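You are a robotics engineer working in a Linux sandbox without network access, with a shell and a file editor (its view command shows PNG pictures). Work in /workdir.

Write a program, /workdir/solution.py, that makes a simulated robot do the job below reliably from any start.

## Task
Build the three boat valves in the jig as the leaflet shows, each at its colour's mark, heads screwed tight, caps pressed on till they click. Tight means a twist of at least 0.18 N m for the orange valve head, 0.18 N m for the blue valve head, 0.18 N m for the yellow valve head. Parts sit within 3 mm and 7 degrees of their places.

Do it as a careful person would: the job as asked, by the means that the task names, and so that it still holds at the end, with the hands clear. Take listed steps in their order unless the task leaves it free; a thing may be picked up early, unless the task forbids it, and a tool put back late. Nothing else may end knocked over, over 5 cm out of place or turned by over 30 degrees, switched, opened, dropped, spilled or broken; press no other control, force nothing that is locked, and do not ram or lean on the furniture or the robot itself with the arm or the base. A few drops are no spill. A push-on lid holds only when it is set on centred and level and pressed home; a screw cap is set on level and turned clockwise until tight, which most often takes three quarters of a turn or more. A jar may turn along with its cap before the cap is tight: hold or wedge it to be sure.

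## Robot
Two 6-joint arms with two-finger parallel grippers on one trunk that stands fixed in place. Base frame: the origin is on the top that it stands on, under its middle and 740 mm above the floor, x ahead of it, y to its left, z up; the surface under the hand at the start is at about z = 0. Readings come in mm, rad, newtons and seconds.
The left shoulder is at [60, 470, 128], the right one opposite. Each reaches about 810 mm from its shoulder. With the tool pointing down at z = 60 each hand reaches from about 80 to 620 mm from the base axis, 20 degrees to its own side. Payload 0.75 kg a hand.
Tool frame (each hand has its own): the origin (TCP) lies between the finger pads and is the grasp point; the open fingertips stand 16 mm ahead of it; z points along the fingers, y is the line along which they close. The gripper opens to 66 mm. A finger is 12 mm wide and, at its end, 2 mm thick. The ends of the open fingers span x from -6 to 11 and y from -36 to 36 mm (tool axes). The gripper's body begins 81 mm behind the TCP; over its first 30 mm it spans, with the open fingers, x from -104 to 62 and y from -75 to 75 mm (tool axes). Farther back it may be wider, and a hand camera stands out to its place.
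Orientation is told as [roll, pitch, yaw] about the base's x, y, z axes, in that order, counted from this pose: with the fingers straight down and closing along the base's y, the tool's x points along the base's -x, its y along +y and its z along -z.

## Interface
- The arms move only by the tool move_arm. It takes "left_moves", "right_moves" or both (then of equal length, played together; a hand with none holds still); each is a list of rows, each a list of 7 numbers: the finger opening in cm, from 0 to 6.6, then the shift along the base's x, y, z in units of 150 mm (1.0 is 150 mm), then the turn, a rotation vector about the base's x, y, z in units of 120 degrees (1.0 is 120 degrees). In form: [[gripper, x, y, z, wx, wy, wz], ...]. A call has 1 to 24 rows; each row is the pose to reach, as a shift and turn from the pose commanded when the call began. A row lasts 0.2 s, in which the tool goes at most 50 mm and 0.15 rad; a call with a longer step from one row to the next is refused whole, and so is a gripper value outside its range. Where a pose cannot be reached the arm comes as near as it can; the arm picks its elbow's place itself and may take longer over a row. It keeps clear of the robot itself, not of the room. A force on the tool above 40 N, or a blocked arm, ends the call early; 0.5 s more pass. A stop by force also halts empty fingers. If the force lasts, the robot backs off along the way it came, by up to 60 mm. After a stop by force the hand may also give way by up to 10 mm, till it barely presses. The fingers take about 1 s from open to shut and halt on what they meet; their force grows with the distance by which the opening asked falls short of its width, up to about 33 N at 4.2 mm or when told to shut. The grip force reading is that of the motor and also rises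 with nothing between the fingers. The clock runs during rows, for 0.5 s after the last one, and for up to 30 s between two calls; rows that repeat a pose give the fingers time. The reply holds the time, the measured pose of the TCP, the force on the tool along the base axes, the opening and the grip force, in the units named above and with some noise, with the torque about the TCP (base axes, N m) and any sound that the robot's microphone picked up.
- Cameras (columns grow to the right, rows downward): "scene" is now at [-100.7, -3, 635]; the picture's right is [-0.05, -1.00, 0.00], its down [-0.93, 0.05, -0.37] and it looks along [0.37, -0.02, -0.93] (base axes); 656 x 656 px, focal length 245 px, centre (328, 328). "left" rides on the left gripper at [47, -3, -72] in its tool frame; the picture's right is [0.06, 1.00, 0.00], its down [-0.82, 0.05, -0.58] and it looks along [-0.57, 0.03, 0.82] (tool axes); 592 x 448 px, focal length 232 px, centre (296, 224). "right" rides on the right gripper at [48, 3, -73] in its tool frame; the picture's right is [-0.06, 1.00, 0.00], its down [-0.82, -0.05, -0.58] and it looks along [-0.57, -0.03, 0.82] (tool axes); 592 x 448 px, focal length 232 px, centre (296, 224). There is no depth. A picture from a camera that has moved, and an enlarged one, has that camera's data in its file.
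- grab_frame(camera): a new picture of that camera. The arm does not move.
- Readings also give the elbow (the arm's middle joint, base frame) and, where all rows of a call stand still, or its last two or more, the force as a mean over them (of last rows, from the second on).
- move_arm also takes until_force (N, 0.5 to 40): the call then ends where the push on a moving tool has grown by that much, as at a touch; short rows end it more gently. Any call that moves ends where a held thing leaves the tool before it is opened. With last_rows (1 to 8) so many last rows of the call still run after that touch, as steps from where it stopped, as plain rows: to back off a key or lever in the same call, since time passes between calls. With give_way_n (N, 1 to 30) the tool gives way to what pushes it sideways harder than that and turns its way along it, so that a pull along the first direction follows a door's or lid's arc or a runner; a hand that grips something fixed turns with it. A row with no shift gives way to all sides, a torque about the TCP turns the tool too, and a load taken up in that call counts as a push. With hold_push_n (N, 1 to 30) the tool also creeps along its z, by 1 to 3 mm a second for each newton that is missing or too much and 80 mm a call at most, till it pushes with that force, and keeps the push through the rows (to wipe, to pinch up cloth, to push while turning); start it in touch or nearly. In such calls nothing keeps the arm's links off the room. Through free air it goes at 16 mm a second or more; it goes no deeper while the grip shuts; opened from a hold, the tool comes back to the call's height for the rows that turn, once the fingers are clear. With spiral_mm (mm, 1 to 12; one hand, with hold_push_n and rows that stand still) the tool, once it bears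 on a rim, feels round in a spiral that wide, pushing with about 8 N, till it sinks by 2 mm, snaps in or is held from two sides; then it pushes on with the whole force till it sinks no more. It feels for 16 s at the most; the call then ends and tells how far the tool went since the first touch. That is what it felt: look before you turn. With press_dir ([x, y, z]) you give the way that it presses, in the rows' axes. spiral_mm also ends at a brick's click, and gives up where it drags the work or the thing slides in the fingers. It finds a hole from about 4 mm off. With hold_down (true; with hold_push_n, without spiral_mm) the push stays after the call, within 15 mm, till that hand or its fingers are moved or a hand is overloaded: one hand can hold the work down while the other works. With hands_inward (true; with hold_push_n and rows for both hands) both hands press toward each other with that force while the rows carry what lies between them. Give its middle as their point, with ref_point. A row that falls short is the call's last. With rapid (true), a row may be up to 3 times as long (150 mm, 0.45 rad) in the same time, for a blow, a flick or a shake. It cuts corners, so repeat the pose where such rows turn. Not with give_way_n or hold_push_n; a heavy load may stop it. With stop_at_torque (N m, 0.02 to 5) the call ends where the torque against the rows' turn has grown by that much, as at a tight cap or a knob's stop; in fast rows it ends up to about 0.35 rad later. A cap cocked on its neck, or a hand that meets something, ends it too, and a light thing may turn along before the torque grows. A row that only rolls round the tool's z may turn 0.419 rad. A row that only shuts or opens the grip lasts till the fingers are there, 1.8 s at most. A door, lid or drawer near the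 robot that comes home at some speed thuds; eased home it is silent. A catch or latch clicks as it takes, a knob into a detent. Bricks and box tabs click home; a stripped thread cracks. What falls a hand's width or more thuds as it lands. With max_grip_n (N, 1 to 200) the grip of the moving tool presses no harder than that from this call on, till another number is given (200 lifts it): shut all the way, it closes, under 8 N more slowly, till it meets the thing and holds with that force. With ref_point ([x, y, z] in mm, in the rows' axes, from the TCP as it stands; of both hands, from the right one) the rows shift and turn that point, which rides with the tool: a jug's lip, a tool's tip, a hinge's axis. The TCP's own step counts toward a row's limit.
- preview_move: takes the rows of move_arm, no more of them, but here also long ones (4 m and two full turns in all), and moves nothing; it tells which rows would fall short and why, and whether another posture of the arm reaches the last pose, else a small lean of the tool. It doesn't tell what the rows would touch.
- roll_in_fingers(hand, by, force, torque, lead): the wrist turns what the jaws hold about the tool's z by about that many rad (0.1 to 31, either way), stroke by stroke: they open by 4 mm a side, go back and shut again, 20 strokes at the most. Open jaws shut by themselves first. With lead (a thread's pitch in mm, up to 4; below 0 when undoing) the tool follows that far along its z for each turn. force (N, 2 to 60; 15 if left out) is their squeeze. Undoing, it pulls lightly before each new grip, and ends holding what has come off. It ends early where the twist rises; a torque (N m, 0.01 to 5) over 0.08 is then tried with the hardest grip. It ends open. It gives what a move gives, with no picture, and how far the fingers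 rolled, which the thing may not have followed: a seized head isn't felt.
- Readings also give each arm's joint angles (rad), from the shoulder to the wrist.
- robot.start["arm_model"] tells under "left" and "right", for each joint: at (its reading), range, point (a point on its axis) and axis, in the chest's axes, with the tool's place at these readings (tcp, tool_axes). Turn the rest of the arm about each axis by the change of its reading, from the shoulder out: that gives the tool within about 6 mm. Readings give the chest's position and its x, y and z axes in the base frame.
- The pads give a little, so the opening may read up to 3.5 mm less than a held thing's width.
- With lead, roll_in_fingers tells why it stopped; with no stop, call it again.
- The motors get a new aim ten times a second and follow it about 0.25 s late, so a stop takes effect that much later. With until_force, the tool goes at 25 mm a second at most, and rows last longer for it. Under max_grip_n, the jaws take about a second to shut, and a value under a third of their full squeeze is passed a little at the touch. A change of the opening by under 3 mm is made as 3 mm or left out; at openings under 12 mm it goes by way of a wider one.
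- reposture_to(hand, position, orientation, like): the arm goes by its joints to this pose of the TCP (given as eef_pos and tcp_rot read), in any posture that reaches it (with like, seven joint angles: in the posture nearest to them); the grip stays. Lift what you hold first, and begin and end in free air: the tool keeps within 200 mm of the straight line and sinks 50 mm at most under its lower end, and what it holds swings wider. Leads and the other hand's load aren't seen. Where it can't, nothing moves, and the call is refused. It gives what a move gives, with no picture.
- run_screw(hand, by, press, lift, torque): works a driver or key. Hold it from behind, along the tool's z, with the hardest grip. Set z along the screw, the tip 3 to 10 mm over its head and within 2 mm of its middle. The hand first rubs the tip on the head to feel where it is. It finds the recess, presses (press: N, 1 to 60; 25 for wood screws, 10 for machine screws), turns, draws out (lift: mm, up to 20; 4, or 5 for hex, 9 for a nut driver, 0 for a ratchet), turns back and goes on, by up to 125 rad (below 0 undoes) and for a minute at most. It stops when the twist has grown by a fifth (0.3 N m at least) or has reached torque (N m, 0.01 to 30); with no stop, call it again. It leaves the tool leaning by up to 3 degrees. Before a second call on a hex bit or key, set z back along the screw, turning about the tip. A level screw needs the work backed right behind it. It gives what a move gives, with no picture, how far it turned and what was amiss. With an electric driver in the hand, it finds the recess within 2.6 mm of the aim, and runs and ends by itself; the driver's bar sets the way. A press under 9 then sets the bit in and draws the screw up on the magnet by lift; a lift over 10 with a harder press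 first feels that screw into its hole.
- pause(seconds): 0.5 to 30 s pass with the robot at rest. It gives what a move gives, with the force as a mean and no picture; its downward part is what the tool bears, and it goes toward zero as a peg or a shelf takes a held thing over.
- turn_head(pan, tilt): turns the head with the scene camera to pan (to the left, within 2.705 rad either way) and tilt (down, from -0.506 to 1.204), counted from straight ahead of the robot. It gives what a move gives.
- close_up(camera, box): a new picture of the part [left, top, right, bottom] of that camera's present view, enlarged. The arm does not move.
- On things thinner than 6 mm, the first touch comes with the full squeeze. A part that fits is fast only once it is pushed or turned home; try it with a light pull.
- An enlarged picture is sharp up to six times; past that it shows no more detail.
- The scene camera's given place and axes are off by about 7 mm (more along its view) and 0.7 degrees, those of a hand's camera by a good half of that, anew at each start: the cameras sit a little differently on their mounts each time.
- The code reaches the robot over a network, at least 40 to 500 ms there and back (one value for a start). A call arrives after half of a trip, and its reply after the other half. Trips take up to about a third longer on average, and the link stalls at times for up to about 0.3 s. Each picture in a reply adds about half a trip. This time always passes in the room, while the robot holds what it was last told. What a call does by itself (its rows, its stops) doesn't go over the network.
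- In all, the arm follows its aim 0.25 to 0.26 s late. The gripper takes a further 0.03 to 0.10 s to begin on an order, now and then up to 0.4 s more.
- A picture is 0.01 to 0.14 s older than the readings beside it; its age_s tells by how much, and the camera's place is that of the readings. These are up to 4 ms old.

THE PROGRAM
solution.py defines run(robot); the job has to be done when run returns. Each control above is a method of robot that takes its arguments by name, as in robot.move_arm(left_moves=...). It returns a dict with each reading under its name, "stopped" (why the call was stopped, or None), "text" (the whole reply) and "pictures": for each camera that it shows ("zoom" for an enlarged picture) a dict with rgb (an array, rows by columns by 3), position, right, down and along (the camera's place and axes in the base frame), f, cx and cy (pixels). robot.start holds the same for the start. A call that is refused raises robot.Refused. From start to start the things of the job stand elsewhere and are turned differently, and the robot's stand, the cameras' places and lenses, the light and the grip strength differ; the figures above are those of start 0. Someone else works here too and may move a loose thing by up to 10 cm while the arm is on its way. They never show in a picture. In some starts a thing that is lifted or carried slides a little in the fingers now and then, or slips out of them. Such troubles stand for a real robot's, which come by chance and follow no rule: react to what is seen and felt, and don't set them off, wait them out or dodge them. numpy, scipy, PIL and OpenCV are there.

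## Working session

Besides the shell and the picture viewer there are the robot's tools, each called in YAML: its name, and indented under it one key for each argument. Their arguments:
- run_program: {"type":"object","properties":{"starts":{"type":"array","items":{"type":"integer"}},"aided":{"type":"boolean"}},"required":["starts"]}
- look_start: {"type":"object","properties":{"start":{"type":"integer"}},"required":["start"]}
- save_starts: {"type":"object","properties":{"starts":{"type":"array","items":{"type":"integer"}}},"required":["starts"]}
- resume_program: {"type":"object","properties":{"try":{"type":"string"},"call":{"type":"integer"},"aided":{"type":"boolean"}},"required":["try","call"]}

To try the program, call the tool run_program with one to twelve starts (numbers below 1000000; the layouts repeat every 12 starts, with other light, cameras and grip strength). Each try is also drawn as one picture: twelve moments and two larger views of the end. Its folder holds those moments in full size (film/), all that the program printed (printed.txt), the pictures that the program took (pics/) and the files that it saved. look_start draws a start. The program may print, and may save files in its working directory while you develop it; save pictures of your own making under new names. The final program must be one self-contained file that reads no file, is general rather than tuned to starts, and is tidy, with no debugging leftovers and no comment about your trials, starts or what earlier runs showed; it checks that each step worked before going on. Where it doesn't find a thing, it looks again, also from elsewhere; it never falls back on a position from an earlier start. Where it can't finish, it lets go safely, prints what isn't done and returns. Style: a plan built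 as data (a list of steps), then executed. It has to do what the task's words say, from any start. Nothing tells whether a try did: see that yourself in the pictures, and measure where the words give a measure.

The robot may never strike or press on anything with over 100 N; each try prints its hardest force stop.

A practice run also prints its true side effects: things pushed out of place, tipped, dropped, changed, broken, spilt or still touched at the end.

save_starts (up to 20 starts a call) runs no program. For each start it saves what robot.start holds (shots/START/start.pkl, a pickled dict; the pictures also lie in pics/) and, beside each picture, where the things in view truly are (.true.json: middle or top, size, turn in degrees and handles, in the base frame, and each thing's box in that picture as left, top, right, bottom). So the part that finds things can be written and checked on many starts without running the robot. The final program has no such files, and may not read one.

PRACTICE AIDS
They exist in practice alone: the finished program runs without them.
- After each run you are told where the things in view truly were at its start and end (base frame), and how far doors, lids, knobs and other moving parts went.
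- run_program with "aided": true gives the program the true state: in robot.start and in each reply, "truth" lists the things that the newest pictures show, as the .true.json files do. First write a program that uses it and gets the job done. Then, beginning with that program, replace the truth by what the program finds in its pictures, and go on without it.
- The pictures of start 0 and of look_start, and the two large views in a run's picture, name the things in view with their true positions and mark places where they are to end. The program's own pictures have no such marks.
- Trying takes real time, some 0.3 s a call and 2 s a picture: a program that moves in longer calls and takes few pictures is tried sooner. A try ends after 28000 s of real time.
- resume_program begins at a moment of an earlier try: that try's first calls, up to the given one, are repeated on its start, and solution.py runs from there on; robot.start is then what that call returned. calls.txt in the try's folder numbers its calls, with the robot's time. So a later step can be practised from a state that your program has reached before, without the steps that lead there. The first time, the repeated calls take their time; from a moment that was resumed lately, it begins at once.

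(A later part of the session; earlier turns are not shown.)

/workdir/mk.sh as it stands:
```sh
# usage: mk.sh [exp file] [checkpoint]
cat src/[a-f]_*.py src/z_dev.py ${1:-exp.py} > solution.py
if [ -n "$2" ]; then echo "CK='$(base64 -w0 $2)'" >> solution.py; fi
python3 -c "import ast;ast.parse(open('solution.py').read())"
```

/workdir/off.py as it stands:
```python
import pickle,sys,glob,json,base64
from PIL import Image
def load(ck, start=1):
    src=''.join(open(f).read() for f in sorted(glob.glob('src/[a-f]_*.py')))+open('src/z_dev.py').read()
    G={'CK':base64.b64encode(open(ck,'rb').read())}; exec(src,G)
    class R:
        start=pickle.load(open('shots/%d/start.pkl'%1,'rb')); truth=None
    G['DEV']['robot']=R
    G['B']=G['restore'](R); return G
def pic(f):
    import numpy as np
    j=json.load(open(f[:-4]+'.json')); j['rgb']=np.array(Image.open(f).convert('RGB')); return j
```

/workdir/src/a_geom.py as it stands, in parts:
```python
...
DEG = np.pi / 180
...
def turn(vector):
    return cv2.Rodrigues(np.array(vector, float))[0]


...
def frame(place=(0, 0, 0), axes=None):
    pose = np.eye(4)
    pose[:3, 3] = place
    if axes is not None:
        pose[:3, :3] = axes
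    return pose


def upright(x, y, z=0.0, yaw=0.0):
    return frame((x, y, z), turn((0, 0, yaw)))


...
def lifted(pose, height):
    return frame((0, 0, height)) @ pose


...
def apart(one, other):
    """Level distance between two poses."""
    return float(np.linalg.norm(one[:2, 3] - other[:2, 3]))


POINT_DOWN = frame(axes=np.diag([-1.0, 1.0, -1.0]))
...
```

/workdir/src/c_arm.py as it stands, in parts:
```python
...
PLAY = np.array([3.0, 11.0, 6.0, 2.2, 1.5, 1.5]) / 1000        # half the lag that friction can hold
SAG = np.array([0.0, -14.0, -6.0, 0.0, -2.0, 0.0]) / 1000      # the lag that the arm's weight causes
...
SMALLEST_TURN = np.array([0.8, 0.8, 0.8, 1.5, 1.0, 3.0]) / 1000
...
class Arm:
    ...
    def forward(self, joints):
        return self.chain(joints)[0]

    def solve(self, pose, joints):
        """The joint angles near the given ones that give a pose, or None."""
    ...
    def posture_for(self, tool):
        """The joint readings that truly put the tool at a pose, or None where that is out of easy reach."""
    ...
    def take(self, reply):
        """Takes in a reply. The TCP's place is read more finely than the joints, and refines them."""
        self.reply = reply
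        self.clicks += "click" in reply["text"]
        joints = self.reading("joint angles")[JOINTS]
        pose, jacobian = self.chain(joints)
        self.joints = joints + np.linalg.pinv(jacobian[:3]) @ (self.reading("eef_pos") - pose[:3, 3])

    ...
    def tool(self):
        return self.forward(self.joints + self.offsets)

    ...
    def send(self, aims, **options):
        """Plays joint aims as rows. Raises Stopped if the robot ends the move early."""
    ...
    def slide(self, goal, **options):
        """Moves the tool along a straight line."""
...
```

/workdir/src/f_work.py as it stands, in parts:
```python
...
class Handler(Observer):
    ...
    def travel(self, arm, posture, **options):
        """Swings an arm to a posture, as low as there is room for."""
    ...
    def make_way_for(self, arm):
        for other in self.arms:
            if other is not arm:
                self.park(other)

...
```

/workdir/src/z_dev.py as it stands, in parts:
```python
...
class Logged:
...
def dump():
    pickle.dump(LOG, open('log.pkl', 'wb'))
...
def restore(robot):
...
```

```bash
cd /workdir && cat > pr.sh <<'E'
sed -e "s/'//g; s/\.0\([],]\)/\1/g; s/  */ /g; s/\[ /[/g" runs/$1*/printed.txt | cut -c1-${2:-170}
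E
sh pr.sh 018
```

```text
[168] ===== head blue
[168] travel right 36 1
[170] #37 0.90 blue head sup 0.89 n 122 [114.42 -258.37 -2.47] yaw -0.0 tilt 0.5 TRUE [112, -260, 14] yaw 113.0 tilt 0 err [2.41 1.75 -2.47]
[172] #38 0.90 blue head sup 0.89 n 156 [114.39 -258.09 -1.57] yaw 0.0 tilt 0.5 TRUE [112, -260, 14] yaw 113.0 tilt 0 err [2.39 2.03 -1.57]
[174] settle [0.2 -0.12 -0.06 0.1 -0.12 0.02]
[175] gripped 47.8 23.6
[177] #39 held blue head sup 0.85 n 180 [117.22 -257.66 40.02] yaw -0.1 tilt 0.5 TRUE [115, -260, 55] yaw 112.0 tilt 1 err [2.2 2.23 -0.98]
[177] held change [-0.49 -0.2 0.94 -0. 0.09 -0. ] 47.8
[177] checkpoint
[177] travel right 18 1
[180] #40 held blue head sup 0.82 n 181 [269.58 1.33 65.26] yaw -13.7 tilt 1.0 TRUE [269, -1, 80] yaw 98.0 tilt 1 err [0.68 2.55 -0.74]
[180] held change [0.16 -0.03 -0.05 -0.1 0.36 -0. ] 47.8
[180] #41 jig sup 0.99 n 201 [270.13 2.96 0.6 ] yaw 1.3 tilt 0.1 
[180] jig off [2.23 0.38 -0.05 0.11 0.04 0.04]
[180] #42 blue base sup 0.94 n 63 [269.67 3.5 13.6 ] yaw 90.9 tilt 0.1 TRUE [269, 1, 30] yaw 90.0 tilt 0 err [0.69 2.46 0.6 ]
[180] base off [-0.47 0.56 0. 0.01 0.01 -0.39]
[182] settle [-1.11 -0.18 -1.61 0.14 0.2 0.24]
[184] settle [0.47 -1.39 -0.78 -0.18 -0.08 -0.37]
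[186] settle [1.2 -0.17 -0.2 0.24 0.13 0.31]
[188] settle [-0.65 0.4 1.86 0.04 -0.01 -0.04]
[190] settle [-0.62 -1.19 -2.95 -0.03 0.03 -0.12]
[192] settle [0.69 0.9 0.87 0.32 -0.11 -0.1 ]
[194] settle [1.2 1.5 1.68 0.6 -0.25 -0.12]
[196] settle [-0.43 0.98 0.14 0.23 -0.25 -0.17]
[197] #43 held blue head sup 0.82 n 181 [270.12 3.96 53.46] yaw -13.8 tilt 0.3 TRUE [270, 1, 68] yaw 98.0 tilt 1 err [0.06 2.92 -0.54]
[197] held change [0.04 0. 0.01 -0.01 0.1 -0. ] 47.8
[197] #44 jig sup 0.99 n 207 [270.15 3.03 0.59] yaw 1.2 tilt 0.1 
[197] jig off [2.24 0.44 -0.06 0.1 0.01 0.02]
[197] #45 blue base sup 0.95 n 76 [269.62 3.58 13.58] yaw 90.7 tilt 0.1 TRUE [269, 1, 30] yaw 90.0 tilt 0 err [0.63 2.54 0.58]
[197] base off [-0.53 0.58 -0. 0.01 0.01 -0.56]
[198] settle [-0.77 0.7 0.34 -0.06 -0.07 -0.05]
[200] settle [0.64 -0.07 1.57 0.06 0.03 -0.09]
[202] settle [0.05 0.31 0.96 0.3 -0.17 0.1 ]
[203] press 2.8 0.0 [-0.87 -1.27] [-2.22 -5.15 -0.51]
[204] press 1.0 0.0 [-0.35 -0.37] [0.33 -1.01 3.25]
[205] press 0.6 0.6 [-0.03 0.32] [-0.14 -0.55 4.81]
[206] press 0.5 1.5 [-0.03 0.42] [1.03 0.48 9.7 ]
[207] press 0.5 2.4 [0.07 0.42] [0.63 0.4 11.76]
[208] press 0.5 3.4 [0.17 0.32] [-0.91 -3.21 8.09]
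[209] set blue head 0.5432553775302722
[211] checkpoint
[211] travel right 20 1
[214] #46 jig sup 1.00 n 224 [269.93 2.9 0.52] yaw 1.3 tilt 0.1 
[214] jig off [2.01 0.32 -0.13 0.13 -0.02 0.04]
[214] #47 blue base sup 0.50 n 212 [270.36 3.45 13.5 ] yaw 90.8 tilt 0.2 TRUE [270, 1, 30] yaw 90.0 tilt 0 err [0.35 2.4 0.5 ]
[214] base off [0.44 0.58 -0.01 0.05 -0.01 -0.49]
[217] settle [-0.55 -0. -0.6 -0.01 -0.07 0.11]
[219] stroke 4.797999293020812 [269.67 2.68 60.45] [-0.22 0.13 0.02] [1.1 1.3 10.5]
[224] settle [0.17 0.02 -1.6 -0.25 0.21 -0.06]
[226] settle [0.08 -0.69 0.1 0.08 -0. -0.05]
[228] stroke 9.595998474685112 [269.55 2.55 59.38] [-0.06 0.13 0.03] [-1. -3.5 4. ]
[233] settle [-0.13 -0.1 -3.44 -0.49 0.16 0.3 ]
[235] settle [0.29 0.48 1.59 0.25 -0.17 -0.23]
[237] STOPPED stopped in row 13 (right hand): the torque grew by the amount asked; the commanded pose is now the measured one
[237] TEXT [stopped in row 13 (right hand): the torque grew by the amount asked; the commanded pose is now the measured one]
[239] tighten 0.023000068496111914 [-0.12 0.1 -0.14] 0.025
[240] tighten 0.031000730334482807 [0.05 -0.05 0.07] 0.025
[241] tighten 0.028000914254087905 [-0.13 0.11 -0.01] 0.025
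[242] tighten 0.031001078304302432 [0.03 -0.09 0.03] 0.025
[243] tighten 0.033001043871903835 [0.07 -0.1 0.06] 0.025
[244] tighten 0.05100095251925918 [0.06 -0.04 0.2 ] 0.025
[245] tighten 0.0700009533800594 [0.07 -0.04 0.34] 0.025
[246] stroke 12.8019978887891 [268.79 2.12 57.19] [-0.07 -0.03 -0.01] [-0.8 -0.9 0.2]
[249] #48 jig sup 0.95 n 347 [269.65 2.95 0.48] yaw 1.2 tilt 0.1 
[249] jig off [1.74 0.4 -0.16 -0.05 -0.01 -0.06]
[249] #49 blue base sup 0.87 n 210 [270.28 2.88 13.43] yaw 90.4 tilt 0.1 TRUE [271, 0, 30] yaw 89.0 tilt 0 err [-0.74 2.89 0.43]
[249] base off [0.63 -0.08 -0.05 0.02 -0.06 -0.8 ]
[249] [(base, [271, 0, 30], 89, 0), (poppet, [272, 0, 46], -113, 0), (seal, [271, 1, 35], -173, 0), (head, [271, 0, 53], 90, 0)]
[249] checkpoint
[249] ===== cap blue
[249] travel right 15 3
[251] #50 0.96 blue cap sup 0.96 n 49 [321.95 -328.21 -0.3 ] yaw 0.0 tilt 0.4 TRUE [320, -331, 8] yaw 118.0 tilt 0 err [1.9 2.76 -0.3 ]
[253] #51 0.96 blue cap sup 1.00 n 72 [322.08 -327.96 -0.34] yaw 0.0 tilt 0.2 TRUE [320, -331, 8] yaw 118.0 tilt 0 err [2.08 3.01 -0.34]
[255] settle [0.04 0.32 0.15 0.1 -0.06 0.02]
[256] gripped 34.5 11.1
[258] #52 held blue cap sup 0.94 n 67 [323.01 -327.95 43.36] yaw 0.3 tilt 0.9 TRUE [321, -331, 52] yaw 118.0 tilt 1 err [1.9 2.99 -0.64]
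[258] held change [0.22 -0.13 0.52 -0.04 0.01 -0. ] 34.5
[258] checkpoint
[258] travel right 27 1
[261] #53 held blue cap sup 0.85 n 66 [270.75 0.79 86.49] yaw 46.1 tilt 0.5 TRUE [270, -2, 94] yaw 164.0 tilt 1 err [0.77 2.85 0.49]
[261] held change [0.18 -0.04 -0.46 0.07 0.05 -0. ] 34.5
[261] #54 jig sup 0.99 n 174 [270.31 2.77 0.65] yaw 1.3 tilt 0.1 
[261] jig off [2.39 0.18 -0.02 0.13 0.02 0.03]
[261] #55 blue base sup 0.84 n 99 [270.91 2.71 13.65] yaw 90.7 tilt 0.2 TRUE [271, 0, 30] yaw 89.0 tilt 0 err [-0.08 2.65 0.65]
[261] base off [0.6 -0.03 -0. 0.05 -0. -0.56]
[263] settle [0.49 0.45 0.59 -0.01 0.02 -0.16]
[264] press 11.3 0.0 [0.6 -0.04] [0.5 1.34 1.64]
[265] press 8.9 0.0 [0.01 -0.53] [0.48 1.54 1.71]
[266] press 7.2 0.0 [0.53 0.07] [0.28 1.03 2.03]
[267] press 5.9 0.2 [-0.47 0.27] [0.43 2.16 2.92]
[268] press 4.3 0.1 [-0.46 0.27] [0.58 1.17 1.93]
[269] press 2.7 0.0 [-0.55 0.27] [0.64 1.44 1.71]
[270] press 1.8 0.6 [-0.55 -0.02] [0.15 1.18 1.88]
[271] press -0.2 0.1 [-0.54 0.18] [0.57 0.93 1.99]
[271] set blue cap -0.17451661028218268
[273] checkpoint
[273] travel right 26 1
[276] #56 jig sup 0.94 n 350 [269. 2.98 0.83] yaw 1.2 tilt 0.0 
[276] jig off [1.07 0.42 0.15 -0.01 -0.04 -0.01]
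[276] #57 blue base sup 0.87 n 143 [269.8 2.64 13.84] yaw 90.7 tilt 0.0 TRUE [271, -1, 30] yaw 90.0 tilt 0 err [-1.2 3.63 0.84]
[276] base off [0.8 -0.35 0.02 0.05 0.05 -0.47]
[278] settle [0.47 -0.45 0.07 -0.05 -0.11 -0.28]
[279] press 8.5 0.0 [-0.13 0.33] [0.21 0.22 1.72]
[280] press 7.3 0.3 [-0.12 0.14] [0.78 1.47 1.79]
[281] press 4.4 0.0 [-0.42 -0.26] [0.47 1.45 1.52]
[282] press 3.8 1.0 [-0.21 0.13] [0.18 0.82 1.81]
[283] press 2.4 1.1 [-0.31 0.03] [0.52 1.76 4.97]
[284] press 2.3 2.4 [-0.2 0.43] [0.71 2.44 8.58]
[285] press 2.3 3.9 [-0.3 0.53] [0.04 -0.42 8.57]
[286] press 2.2 5.3 [-0.4 0.43] [0.98 1.92 9.8 ]
[287] press 2.3 6.8 [-0.6 0.23] [0.05 -0.33 10.71]
[288] press 2.3 8.2 [-0.79 0.04] [-0.36 -1.15 10.28]
[289] press 2.2 9.6 [-0.69 0.25] [0.41 0.75 12.55]
[290] press 2.2 11.1 [-0.68 0.35] [-0.36 -1.75 13.06]
[291] press 2.2 12.6 [-0.79 0.25] [-0.73 -1.6 13.48]
[292] TEXT [heard: snap]
[292] press 1.2 13.0 [-0.6 0.25] [-1.01 -2.81 14.93]
[293] press 1.2 14.5 [-0.6 0.25] [-0.56 -1.74 16. ]
[294] press 1.2 16.0 [-0.59 0.35] [1.05 1.98 19.04]
[295] press 1.2 17.4 [-0.6 0.44] [-0.3 -0.27 19.27]
[296] pushed blue cap 1.1517969105703258 0
[298] #58 jig sup 0.94 n 338 [269.02 2.69 0.85] yaw 1.2 tilt 0.0 
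[298] jig off [1.09 0.13 0.18 -0.02 -0.03 -0.01]
[298] #59 blue base sup 0.89 n 144 [269.63 2.67 13.84] yaw 90.9 tilt 0.1 TRUE [271, 0, 30] yaw 90.0 tilt 0 err [-1.39 2.67 0.84]
[298] base off [0.61 -0.03 -0.01 0.01 -0.04 -0.31]
[298] [(base, [271, 0, 30], 90, 0), (poppet, [272, 0, 46], -113, 0), (seal, [271, 0, 35], -173, 0), (head, [271, 0, 53], 91, 0), (cap, [271, 0, 63], 164, 0)]
[298] checkpoint
```

```bash
cd /workdir && cat > an13.py <<'E'
from off import *
globals().update(load(sys.argv[1])); run=sys.argv[2]; side=sys.argv[3]; a,b=int(sys.argv[4]),int(sys.argv[5])
arm=B.arms[side=='right']
np.set_printoptions(formatter={'float':lambda v:'%6.1f'%v})
L=pickle.load(open(run+'/log.pkl','rb')); aim=arm.aim.copy(); q=arm.joints.copy(); t=0
for d in L:
    r=d['reply']
    if 'time' not in r: continue
    arm.take(r); rows=d['args'].get(side+'_moves'); prev=aim.copy()
    if rows:
        o=arm.forward(aim)
        for w in rows:
            w=np.array(w); aim=arm.solve(frame(o[:3,3]+w[1:4]*150,turn(w[4:]*120*DEG)@o[:3,:3]),aim)
        if r['stopped']: aim=arm.joints+SAG
    if a<=d['n']<=b: print(d['n'],len(rows or []),'%.1f'%(r['time']-t),'daim',np.clip(aim-prev,-.099,.099)*1000,'dq',np.clip(arm.joints-q,-.099,.099)*1000,'lag',(aim-arm.joints)*1000)
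    q=arm.joints.copy(); t=r['time']
E
python3 an13.py runs/013_start1/ck_168.pkl runs/018_start1 right 178 208;  python3 an13.py runs/013_start1/ck_168.pkl runs/018_start1 right 259 283
```

```text
178 14 3.9 daim [ -99.0   99.0  -99.0   -0.0   99.0   90.7] dq [ -99.0   99.0  -99.0   -4.9   99.0   99.0] lag [   0.6   10.0  -27.2  -10.2    8.6    1.7]
179 3 1.2 daim [ -15.2  -31.5   24.8    7.2  -18.5  -34.4] dq [ -16.1    0.3   -2.6    1.7    1.3  -32.0] lag [   1.5  -21.8    0.3   -4.7  -11.3   -0.7]
181 2 1.5 daim [  -0.0   -4.0   29.5    1.7  -44.8   -0.0] dq [  -0.2   -2.0   27.0    1.9  -44.2   -5.0] lag [   1.7  -23.8    2.8   -4.9  -11.9    4.3]
182 2 1.1 daim [  -1.0   26.5   13.1    0.0  -14.5    0.0] dq [  -0.8   -0.1   21.6    3.7  -22.1   -2.0] lag [   1.5    2.8   -5.7   -8.6   -4.3    6.3]
183 2 1.0 daim [   0.0  -29.3  -39.1   -8.6   33.2    8.1] dq [  -0.5    0.2  -32.6   -4.2   31.2    4.0] lag [   2.0  -26.7  -12.2  -13.0   -2.3   10.4]
184 2 1.1 daim [   0.0   28.1   37.7    0.0  -28.4    0.0] dq [  -0.6   -0.2   29.8   -2.8  -25.2    7.0] lag [   2.6    1.7   -4.3  -10.1   -5.5    3.4]
185 2 1.2 daim [   6.9  -29.5  -27.5    7.0   19.9   -9.6] dq [   4.3   -3.9  -16.1    2.7   15.0   -9.0] lag [   5.3  -23.9  -15.7   -5.9   -0.6    2.8]
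186 2 1.0 daim [  -8.3   32.3   22.2    0.0  -17.9   -0.0] dq [  -7.1    4.7   12.7    4.0  -17.8   -7.0] lag [   4.0    3.6   -6.2   -9.8   -0.7    9.8]
187 2 1.1 daim [   7.6  -31.7  -27.4   -8.3   27.1   12.5] dq [   4.1   -0.7  -18.3   -6.6   28.1   14.0] lag [   7.6  -27.3  -15.3  -11.5   -1.7    8.3]
188 2 1.1 daim [   0.0   29.7   26.5    6.1  -25.7   -5.4] dq [   1.1   -0.1   12.6    2.7  -19.3   -2.0] lag [   6.5    2.5   -1.3   -8.1   -8.0    4.9]
189 2 1.0 daim [  -5.2  -31.0  -18.0    0.0   12.8    0.0] dq [  -0.3    0.5   -9.0    0.6    9.8   -0.0] lag [   1.6  -29.0  -10.4   -8.7   -5.0    4.9]
190 2 1.2 daim [  -1.1   30.7   23.2    0.0  -17.4    0.0] dq [  -1.1   -1.0   26.3   -0.4  -25.2    0.0] lag [   1.5    2.6  -13.5   -8.3    2.9    4.9]
191 2 1.0 daim [   0.0  -33.5  -34.5   -0.0   31.8    0.0] dq [  -1.1   -1.4  -38.4   -0.0   41.3   -3.0] lag [   2.6  -29.5   -9.6   -8.3   -6.6    7.9]
192 2 1.1 daim [   5.1   34.3   29.3    0.0  -31.5   -0.0] dq [   0.4    2.5   23.4    0.2  -34.1    2.0] lag [   7.4    2.2   -3.7   -8.4   -4.1    5.9]
193 2 1.1 daim [   0.0  -34.1  -13.9    0.0   18.9    0.0] dq [   2.2   -1.9  -10.9   -0.3   24.2    3.0] lag [   5.1  -29.9   -6.7   -8.1   -9.3    2.9]
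194 2 1.1 daim [  -5.9   34.3   16.8   -0.0  -21.6   -4.1] dq [  -2.6   -0.0   11.6    0.1  -28.3   -3.0] lag [   1.9    4.4   -1.5   -8.3   -2.6    1.8]
195 2 1.1 daim [   5.0  -34.9  -18.5    0.0   28.7   -0.0] dq [  -0.4    0.1  -13.2    1.9   33.6   -6.0] lag [   7.3  -30.6   -6.8  -10.1   -7.5    7.8]
196 2 1.1 daim [   1.4   35.9   18.7   -5.6  -26.9    6.9] dq [   3.9    1.3   15.8   -4.7  -31.8   11.0] lag [   4.8    4.0   -3.9  -11.1   -2.6    3.8]
198 2 1.4 daim [  -5.5    2.1    4.3    6.6   -3.8   -0.0] dq [   0.5    3.7    1.3    0.2   -1.0   -0.0] lag [  -1.1    2.4   -0.9   -4.6   -5.4    3.8]
199 2 1.1 daim [  -2.5  -40.6  -15.0    1.6   18.0   -5.0] dq [  -5.0   -8.9  -11.0    6.2   20.5   -7.0] lag [   1.4  -29.3   -4.9   -9.2   -7.8    5.7]
200 2 1.1 daim [   7.7   40.6   19.4   -7.8  -24.3    4.4] dq [   1.0    6.4   11.3   -3.6  -19.5    3.0] lag [   8.2    4.9    3.2  -13.5  -12.7    7.1]
201 2 1.1 daim [   1.6  -36.3  -12.2   -0.0   12.5    0.0] dq [   1.3   -2.8   -0.1   -1.9    5.4   -5.0] lag [   8.5  -28.6   -9.0  -11.6   -5.5   12.1]
202 2 1.0 daim [   0.0   37.4   11.0   -0.0  -12.8    5.2] dq [   0.7   -0.3    7.8    0.3  -15.2    4.0] lag [   7.8    9.1   -5.7  -11.8   -3.1   13.4]
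203 3 1.3 daim [  -0.4    4.4   -4.3    0.6    6.1    1.2] dq [   0.4   10.7   -1.4    0.1    7.9   -0.0] lag [   7.1    2.8   -8.6  -11.3   -5.0   14.6]
204 3 1.3 daim [   0.0    4.5    9.6   -0.0  -14.1    0.1] dq [  -0.2    3.6   -0.3   -0.0   -5.9    0.0] lag [   7.3    3.7    1.3  -11.3  -13.2   14.7]
205 3 1.3 daim [   0.0    1.6    3.2   -0.0   -4.9    0.0] dq [  -0.0    0.3    0.9   -0.0   -5.1   -0.0] lag [   7.3    5.0    3.6  -11.3  -13.0   14.7]
206 3 1.3 daim [  -0.0    1.6    0.6    0.0    0.6   -0.0] dq [   0.1   -0.2    0.7    0.0   -1.3    0.0] lag [   7.2    6.8    3.5  -11.3  -11.1   14.7]
207 3 1.3 daim [  -0.0    1.6    0.6    0.0    0.6   -0.0] dq [  -0.2    0.1   -0.1   -0.1   -0.1    0.0] lag [   7.4    8.3    4.2  -11.2  -10.4   14.7]
208 3 1.3 daim [  -0.0    1.5    0.7    0.0    0.3   -0.0] dq [  -0.2   -0.5    0.9   -0.1   -0.8    0.0] lag [   7.6   10.4    4.0  -11.1   -9.3   14.7]
259 15 4.0 daim [  99.0   99.0  -99.0   -0.0   99.0  -99.0] dq [  99.0   99.0  -99.0   -0.7   99.0  -99.0] lag [   2.0   -4.5   -7.1   -4.5    1.9   27.3]
260 3 1.4 daim [  -6.3  -42.2   40.5    0.0  -32.2   -5.7] dq [  -6.2   -6.9   17.9    0.3  -17.2   -7.0] lag [   1.9  -39.8   15.5   -4.8  -13.1   28.6]
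262 2 1.4 daim [   0.0   33.6   29.9    6.6  -43.9    0.0] dq [   0.4    2.2   34.9    3.2  -47.2   -0.0] lag [   1.5   -8.4   10.5   -1.3   -9.8   28.6]
263 2 1.1 daim [  -3.1    3.1    7.7   -0.0  -11.8   -3.0] dq [  -3.7    5.5    1.5    0.1   -7.7   -1.0] lag [   2.1  -10.8   16.7   -1.5  -13.9   26.6]
264 3 1.3 daim [   0.6   -1.8    8.2   -0.3   -6.7   -2.0] dq [  -0.5    0.4    5.5   -0.2   -4.8    0.0] lag [   3.3  -12.9   19.5   -1.6  -15.9   24.5]
265 3 1.3 daim [  -0.0    1.2    4.0    0.0   -5.2   -0.0] dq [  -0.1    0.1    7.8    2.0   -6.3    0.0] lag [   3.4  -11.9   15.6   -3.6  -14.8   24.5]
266 3 1.3 daim [  -0.0    1.6    5.2    0.0   -6.8   -0.0] dq [  -0.4    2.7    1.1   -0.2   -5.7    0.0] lag [   3.8  -12.9   19.7   -3.4  -15.9   24.5]
267 3 1.2 daim [  -0.0    1.2    3.6    0.0   -4.8   -0.0] dq [   1.0   -0.6    5.3    2.4   -5.5   -0.0] lag [   2.7  -11.1   18.1   -5.8  -15.3   24.5]
268 3 1.3 daim [  -0.0    1.4    2.6   -0.0   -3.0   -0.0] dq [  -0.0    0.6    4.4   -0.0   -5.8   -0.0] lag [   2.8  -10.3   16.2   -5.8  -12.5   24.5]
269 3 1.3 daim [  -0.0    0.9    3.5    0.0   -5.2   -0.0] dq [   0.1    1.9    2.1    0.1   -2.9   -0.0] lag [   2.6  -11.3   17.7   -5.8  -14.8   24.5]
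270 3 1.2 daim [  -0.0    1.1    3.2    0.0   -4.5   -0.0] dq [  -0.2    0.4    2.4   -0.1   -1.8    0.0] lag [   2.8  -10.6   18.5   -5.8  -17.5   24.5]
271 3 1.3 daim [  -0.0    2.0    1.6   -0.0   -0.9   -0.0] dq [   0.1    2.2    2.9    0.0   -5.2   -0.0] lag [   2.7  -10.8   17.2   -5.8  -13.1   24.5]
272 3 1.5 daim [   0.0    0.0    0.0    0.0    0.0    0.0] dq [   0.3   -0.1    4.5   -3.9   -1.5   -0.0] lag [   2.4  -10.7   12.7   -2.0  -11.6   24.5]
273 4 1.5 daim [  -0.0  -52.1  -94.7    0.0   99.0   -0.0] dq [   0.1  -28.5  -76.2    2.0   99.0   -4.0] lag [   2.3  -34.3   -5.8   -4.0   -3.4   28.5]
274 19 4.5 daim [   0.0   -8.9  -24.0   -6.9   37.6   99.0] dq [   2.0   -7.1  -32.2  -16.8   40.8   99.0] lag [   0.3  -36.0    2.4    5.9   -6.5   26.2]
275 3 1.2 daim [  -2.3   34.0   60.5   16.0  -51.8   -8.0] dq [  -0.7    6.9   53.8   18.5  -51.1    0.0] lag [  -1.3   -8.9    9.0    3.4   -7.2   18.3]
277 2 1.4 daim [  -6.9   -0.0   17.0   -6.1  -25.4   -8.7] dq [  -8.0    0.5   14.5   -2.4  -22.8  -16.0] lag [  -0.2   -9.4   11.5   -0.3   -9.8   25.6]
278 2 1.1 daim [   5.5    6.1    9.9   -2.7  -15.2   11.7] dq [   2.5    5.2   11.3   -4.8  -15.7   12.0] lag [   2.8   -8.5   10.1    1.8   -9.3   25.2]
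279 3 1.4 daim [   0.4    1.8    1.9    2.1   -3.7   -4.7] dq [   2.3    1.7    2.4   -1.5   -5.5    0.0] lag [   0.9   -8.5    9.6    5.5   -7.4   20.5]
280 3 1.2 daim [  -0.0    1.0    3.7    0.0   -4.7   -0.0] dq [  -0.1    0.5    3.2   -0.0   -3.1   -0.0] lag [   1.0   -8.0   10.1    5.5   -9.0   20.5]
281 3 1.3 daim [  -0.0    1.4    2.5    0.0   -2.6   -0.0] dq [   0.2    2.0    6.3    0.1   -5.7   -0.0] lag [   0.9   -8.5    6.4    5.5   -6.0   20.5]
282 3 1.3 daim [  -0.0    1.2    6.7   -0.0   -9.3   -0.0] dq [   0.9    0.6    0.7   -2.4   -3.2    0.0] lag [  -0.0   -7.9   12.4    7.9  -12.1   20.5]
283 3 1.3 daim [   0.0    2.6    0.6    0.0    1.3    0.0] dq [   0.1    0.0    4.7    0.0   -5.2   -0.0] lag [  -0.1   -5.3    8.2    7.9   -5.5   20.5]
```

```bash
cd /workdir && cat > exp.py <<'E'
def creep(self, goal, gain, step, rows, cross):
    lag = self.aim - self.joints; out = []; sign = np.sign(self.preload)
    left = self.tool[2, 3] - goal[2, 3]
    while left > 0.3 and len(out) < 14:
        posture = self.solve(lifted(goal, left - step), self.joints + self.offsets) - self.offsets
        if cross:
            flip = (np.sign(posture - self.joints) != sign) & (np.abs(posture - self.joints) > SMALLEST_TURN)
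            sign = np.where(flip, -sign, sign); lag = lag + flip * sign * 2 * cross * PLAY
        a0 = self.aim; self.send([a0 + (posture + lag - a0) * min(k + 1, rows) / rows for k in range(rows + 1)])
        left = self.tool[2, 3] - goal[2, 3]
        lag = lag + gain * (self.solve(lifted(goal, left), self.joints + self.offsets) - self.offsets - self.joints)
        out.append(apart(self.tool, goal))
    self.preload = sign * self.play
    return out
def run(robot):
    robot = Logged(robot); B = restore(robot); L, R = B.arms; rng = np.random.default_rng(0)
    try:
        res = {}
        for arm, place in ((R, (270, 0, 120)), (L, (200, 80, 120))):
            B.make_way_for(arm)
            g0 = upright(*place, 0.3) @ POINT_DOWN; B.travel(arm, arm.posture_for(lifted(g0, 20)))
            for rep in range(5):
                for v in ((0, 1.5, 1, 0), (0.5, 1.5, 1, 0), (0.5, 1.5, 3, 0), (0.4, 1.5, 2, 0.6)):
                    goal = frame((*rng.normal(0, 1.5, 2), 0)) @ g0
                    arm.slide(lifted(goal, 18), rests=1); arm.slide(lifted(goal, 9), pace=4)
                    e0 = apart(arm.tool, goal); o = creep(arm, goal, *v); res.setdefault(v, []).append([e0] + o[:2] + o[-3:] + [len(o)])
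        for v, r in res.items():
            r = np.array(r); print(v, 'rms', np.sqrt((r ** 2).mean(0)), 'max', r.max(0))
    except Exception: traceback.print_exc(file=__import__('sys').stdout)
    dump()
E
sed -i 's/^            note("settle".*//' src/c_arm.py; sh mk.sh exp.py runs/013_start1/ck_168.pkl
```

```text
(no output)
```

resume_program:
  try: "013_start1"
  call: 168

```text
start 1: the program ran to its end; ended at 702 s after 383 calls; force stops 0; side effects: none; picture: runs/019_start1/film.png
truly, at the start (base frame, mm): orange valve base middle [181.0, 94.0, 17.0], turned 12.0 degrees; white poppet middle [413.0, 131.0, 13.0], turned -43.0 degrees; black seal middle [360.0, 285.0, 4.0], turned 55.0 degrees; blue valve base middle [532.0, 446.0, 17.0], turned 129.0 degrees; white poppet middle [431.0, 204.0, 13.0], turned -2.0 degrees; black seal middle [375.0, 47.0, 4.0], turned -4.0 degrees; yellow valve base middle [227.0, 264.0, 17.0], turned 141.0 degrees; white poppet middle [343.0, 401.0, 13.0], turned -50.0 degrees; black seal middle [265.0, 361.0, 4.0], turned -143.0 degrees; orange valve head middle [381.0, -145.0, 14.0], turned -168.0 degrees; orange dust cap middle [251.0, -276.0, 8.0], turned 128.0 degrees; blue valve head middle [112.0, -260.0, 14.0], turned 113.0 degrees; blue dust cap middle [320.0, -331.0, 8.0], turned 118.0 degrees; yellow valve head middle [168.0, -182.0, 14.0], turned -100.0 degrees; yellow dust cap middle [159.0, -347.0, 8.0], turned -61.0 degrees; leaflet middle [630.0, -6.0, 133.0], turned -91.0 degrees
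truly, at the end (base frame, mm): orange valve base middle [181.0, 94.0, 17.0], turned 12.0 degrees; white poppet middle [413.0, 131.0, 13.0], turned -43.0 degrees; black seal middle [360.0, 285.0, 4.0], turned 55.0 degrees; blue valve base middle [269.0, 1.0, 30.0], turned 90.0 degrees; white poppet middle [431.0, 204.0, 13.0], turned -2.0 degrees; black seal middle [375.0, 47.0, 4.0], turned -4.0 degrees; yellow valve base middle [227.0, 264.0, 17.0], turned 141.0 degrees; white poppet middle [269.0, -1.0, 46.0], turned -109.0 degrees; black seal middle [270.0, 0.0, 35.0], turned -172.0 degrees; orange valve head middle [381.0, -145.0, 14.0], turned -168.0 degrees; orange dust cap middle [251.0, -276.0, 8.0], turned 128.0 degrees; blue valve head middle [112.0, -260.0, 14.0], turned 113.0 degrees; blue dust cap middle [320.0, -331.0, 8.0], turned 118.0 degrees; yellow valve head middle [168.0, -182.0, 14.0], turned -100.0 degrees; yellow dust cap middle [159.0, -347.0, 8.0], turned -61.0 degrees; leaflet middle [630.0, -6.0, 133.0], turned -91.0 degrees
[168] travel right 64 1
[393] travel right 54 1
[394] travel left 74 1
(0, 1.5, 1, 0) rms [0.75 1.1  1.1  1.36 1.41 1.41 9.82] max [ 1.59  2.34  2.25  2.68  2.71  2.63 14.  ]
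Traceback (most recent call last):
  File "solution.py", line 1435, in run
    r = np.array(r); print(v, 'rms', np.sqrt((r ** 2).mean(0)), 'max', r.max(0))
ValueError: setting an array element with a sequence. The requested array has an inhomogeneous shape after 1 dimensions. The detected shape was (10,) + inhomogeneous part.
```

```bash
cd /workdir && cat > replay.py <<'E'
"""replay.py run_dir [solution]: feeds a run's logged replies (and pictures) to a program."""
import pickle,sys,glob,json,os
from off import pic
run=sys.argv[1]; L=pickle.load(open(run+'/log.pkl','rb'))
files=sorted(glob.glob(run+'/pics/*.png'),key=lambda f:int(os.path.basename(f).split('_')[0]))
n=sum(d['call'] in('grab_frame','close_up') for d in L); first=files[:len(files)-n]; files=files[len(files)-n:]
class Done(BaseException): pass
class R:
    class Refused(Exception): pass
    start=pickle.load(open('shots/%d/start.pkl'%(int(run.rstrip('/').split('start')[-1])%12),'rb'))
    def __getattr__(s,name):
        def call(**kw):
            if not L: raise Done
            d=L.pop(0); assert d['call']==name,(d['n'],d['call'],name); r=dict(d['reply']); r['pictures']={}
            if name in('grab_frame','close_up'): r['pictures']={'zoom' if name=='close_up' else kw['camera']:pic(files.pop(0))}
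            return r
        return call
if os.path.exists(run+'/start.pkl'): R.start=pickle.load(open(run+'/start.pkl','rb'))
src=open(sys.argv[2] if len(sys.argv)>2 else 'solution.py').read(); os.makedirs('/tmp/rp',exist_ok=True)
files=[os.path.abspath(f) for f in files]; os.chdir('/tmp/rp'); G={}; exec(compile(src,'solution.py','exec'),G)
try: G['run'](R())
except Done: print('log ended')
E
sed -i 's/append(\[e0\] + o\[:2\] + o\[-3:\] + \[len(o)\])/append([e0] + (o * 2)[:2] + (o[:1] * 3 + o)[-3:] + [len(o)])/' exp.py; sh mk.sh exp.py runs/013_start1/ck_168.pkl; python3 replay.py runs/019_start1
```

```text
[168] travel right 64 1
[393] travel right 54 1
[394] travel left 74 1
(0, 1.5, 1, 0) rms [0.75 1.1  1.1  1.36 1.41 1.41 9.82] max [ 1.59  2.34  2.25  2.68  2.71  2.63 14.  ]
(0.5, 1.5, 1, 0) rms [0.77 0.64 0.51 0.72 0.75 0.64 7.67] max [ 1.24  1.04  0.81  1.37  1.35  1.16 14.  ]
(0.5, 1.5, 3, 0) rms [0.86 0.94 0.92 0.8  0.77 0.65 9.16] max [ 1.34  1.73  1.57  1.36  1.23  0.83 14.  ]
(0.4, 1.5, 2, 0.6) rms [0.65 0.66 0.5  0.65 0.62 0.53 7.66] max [ 1.05  1.47  0.79  1.47  1.47  0.99 14.  ]
```

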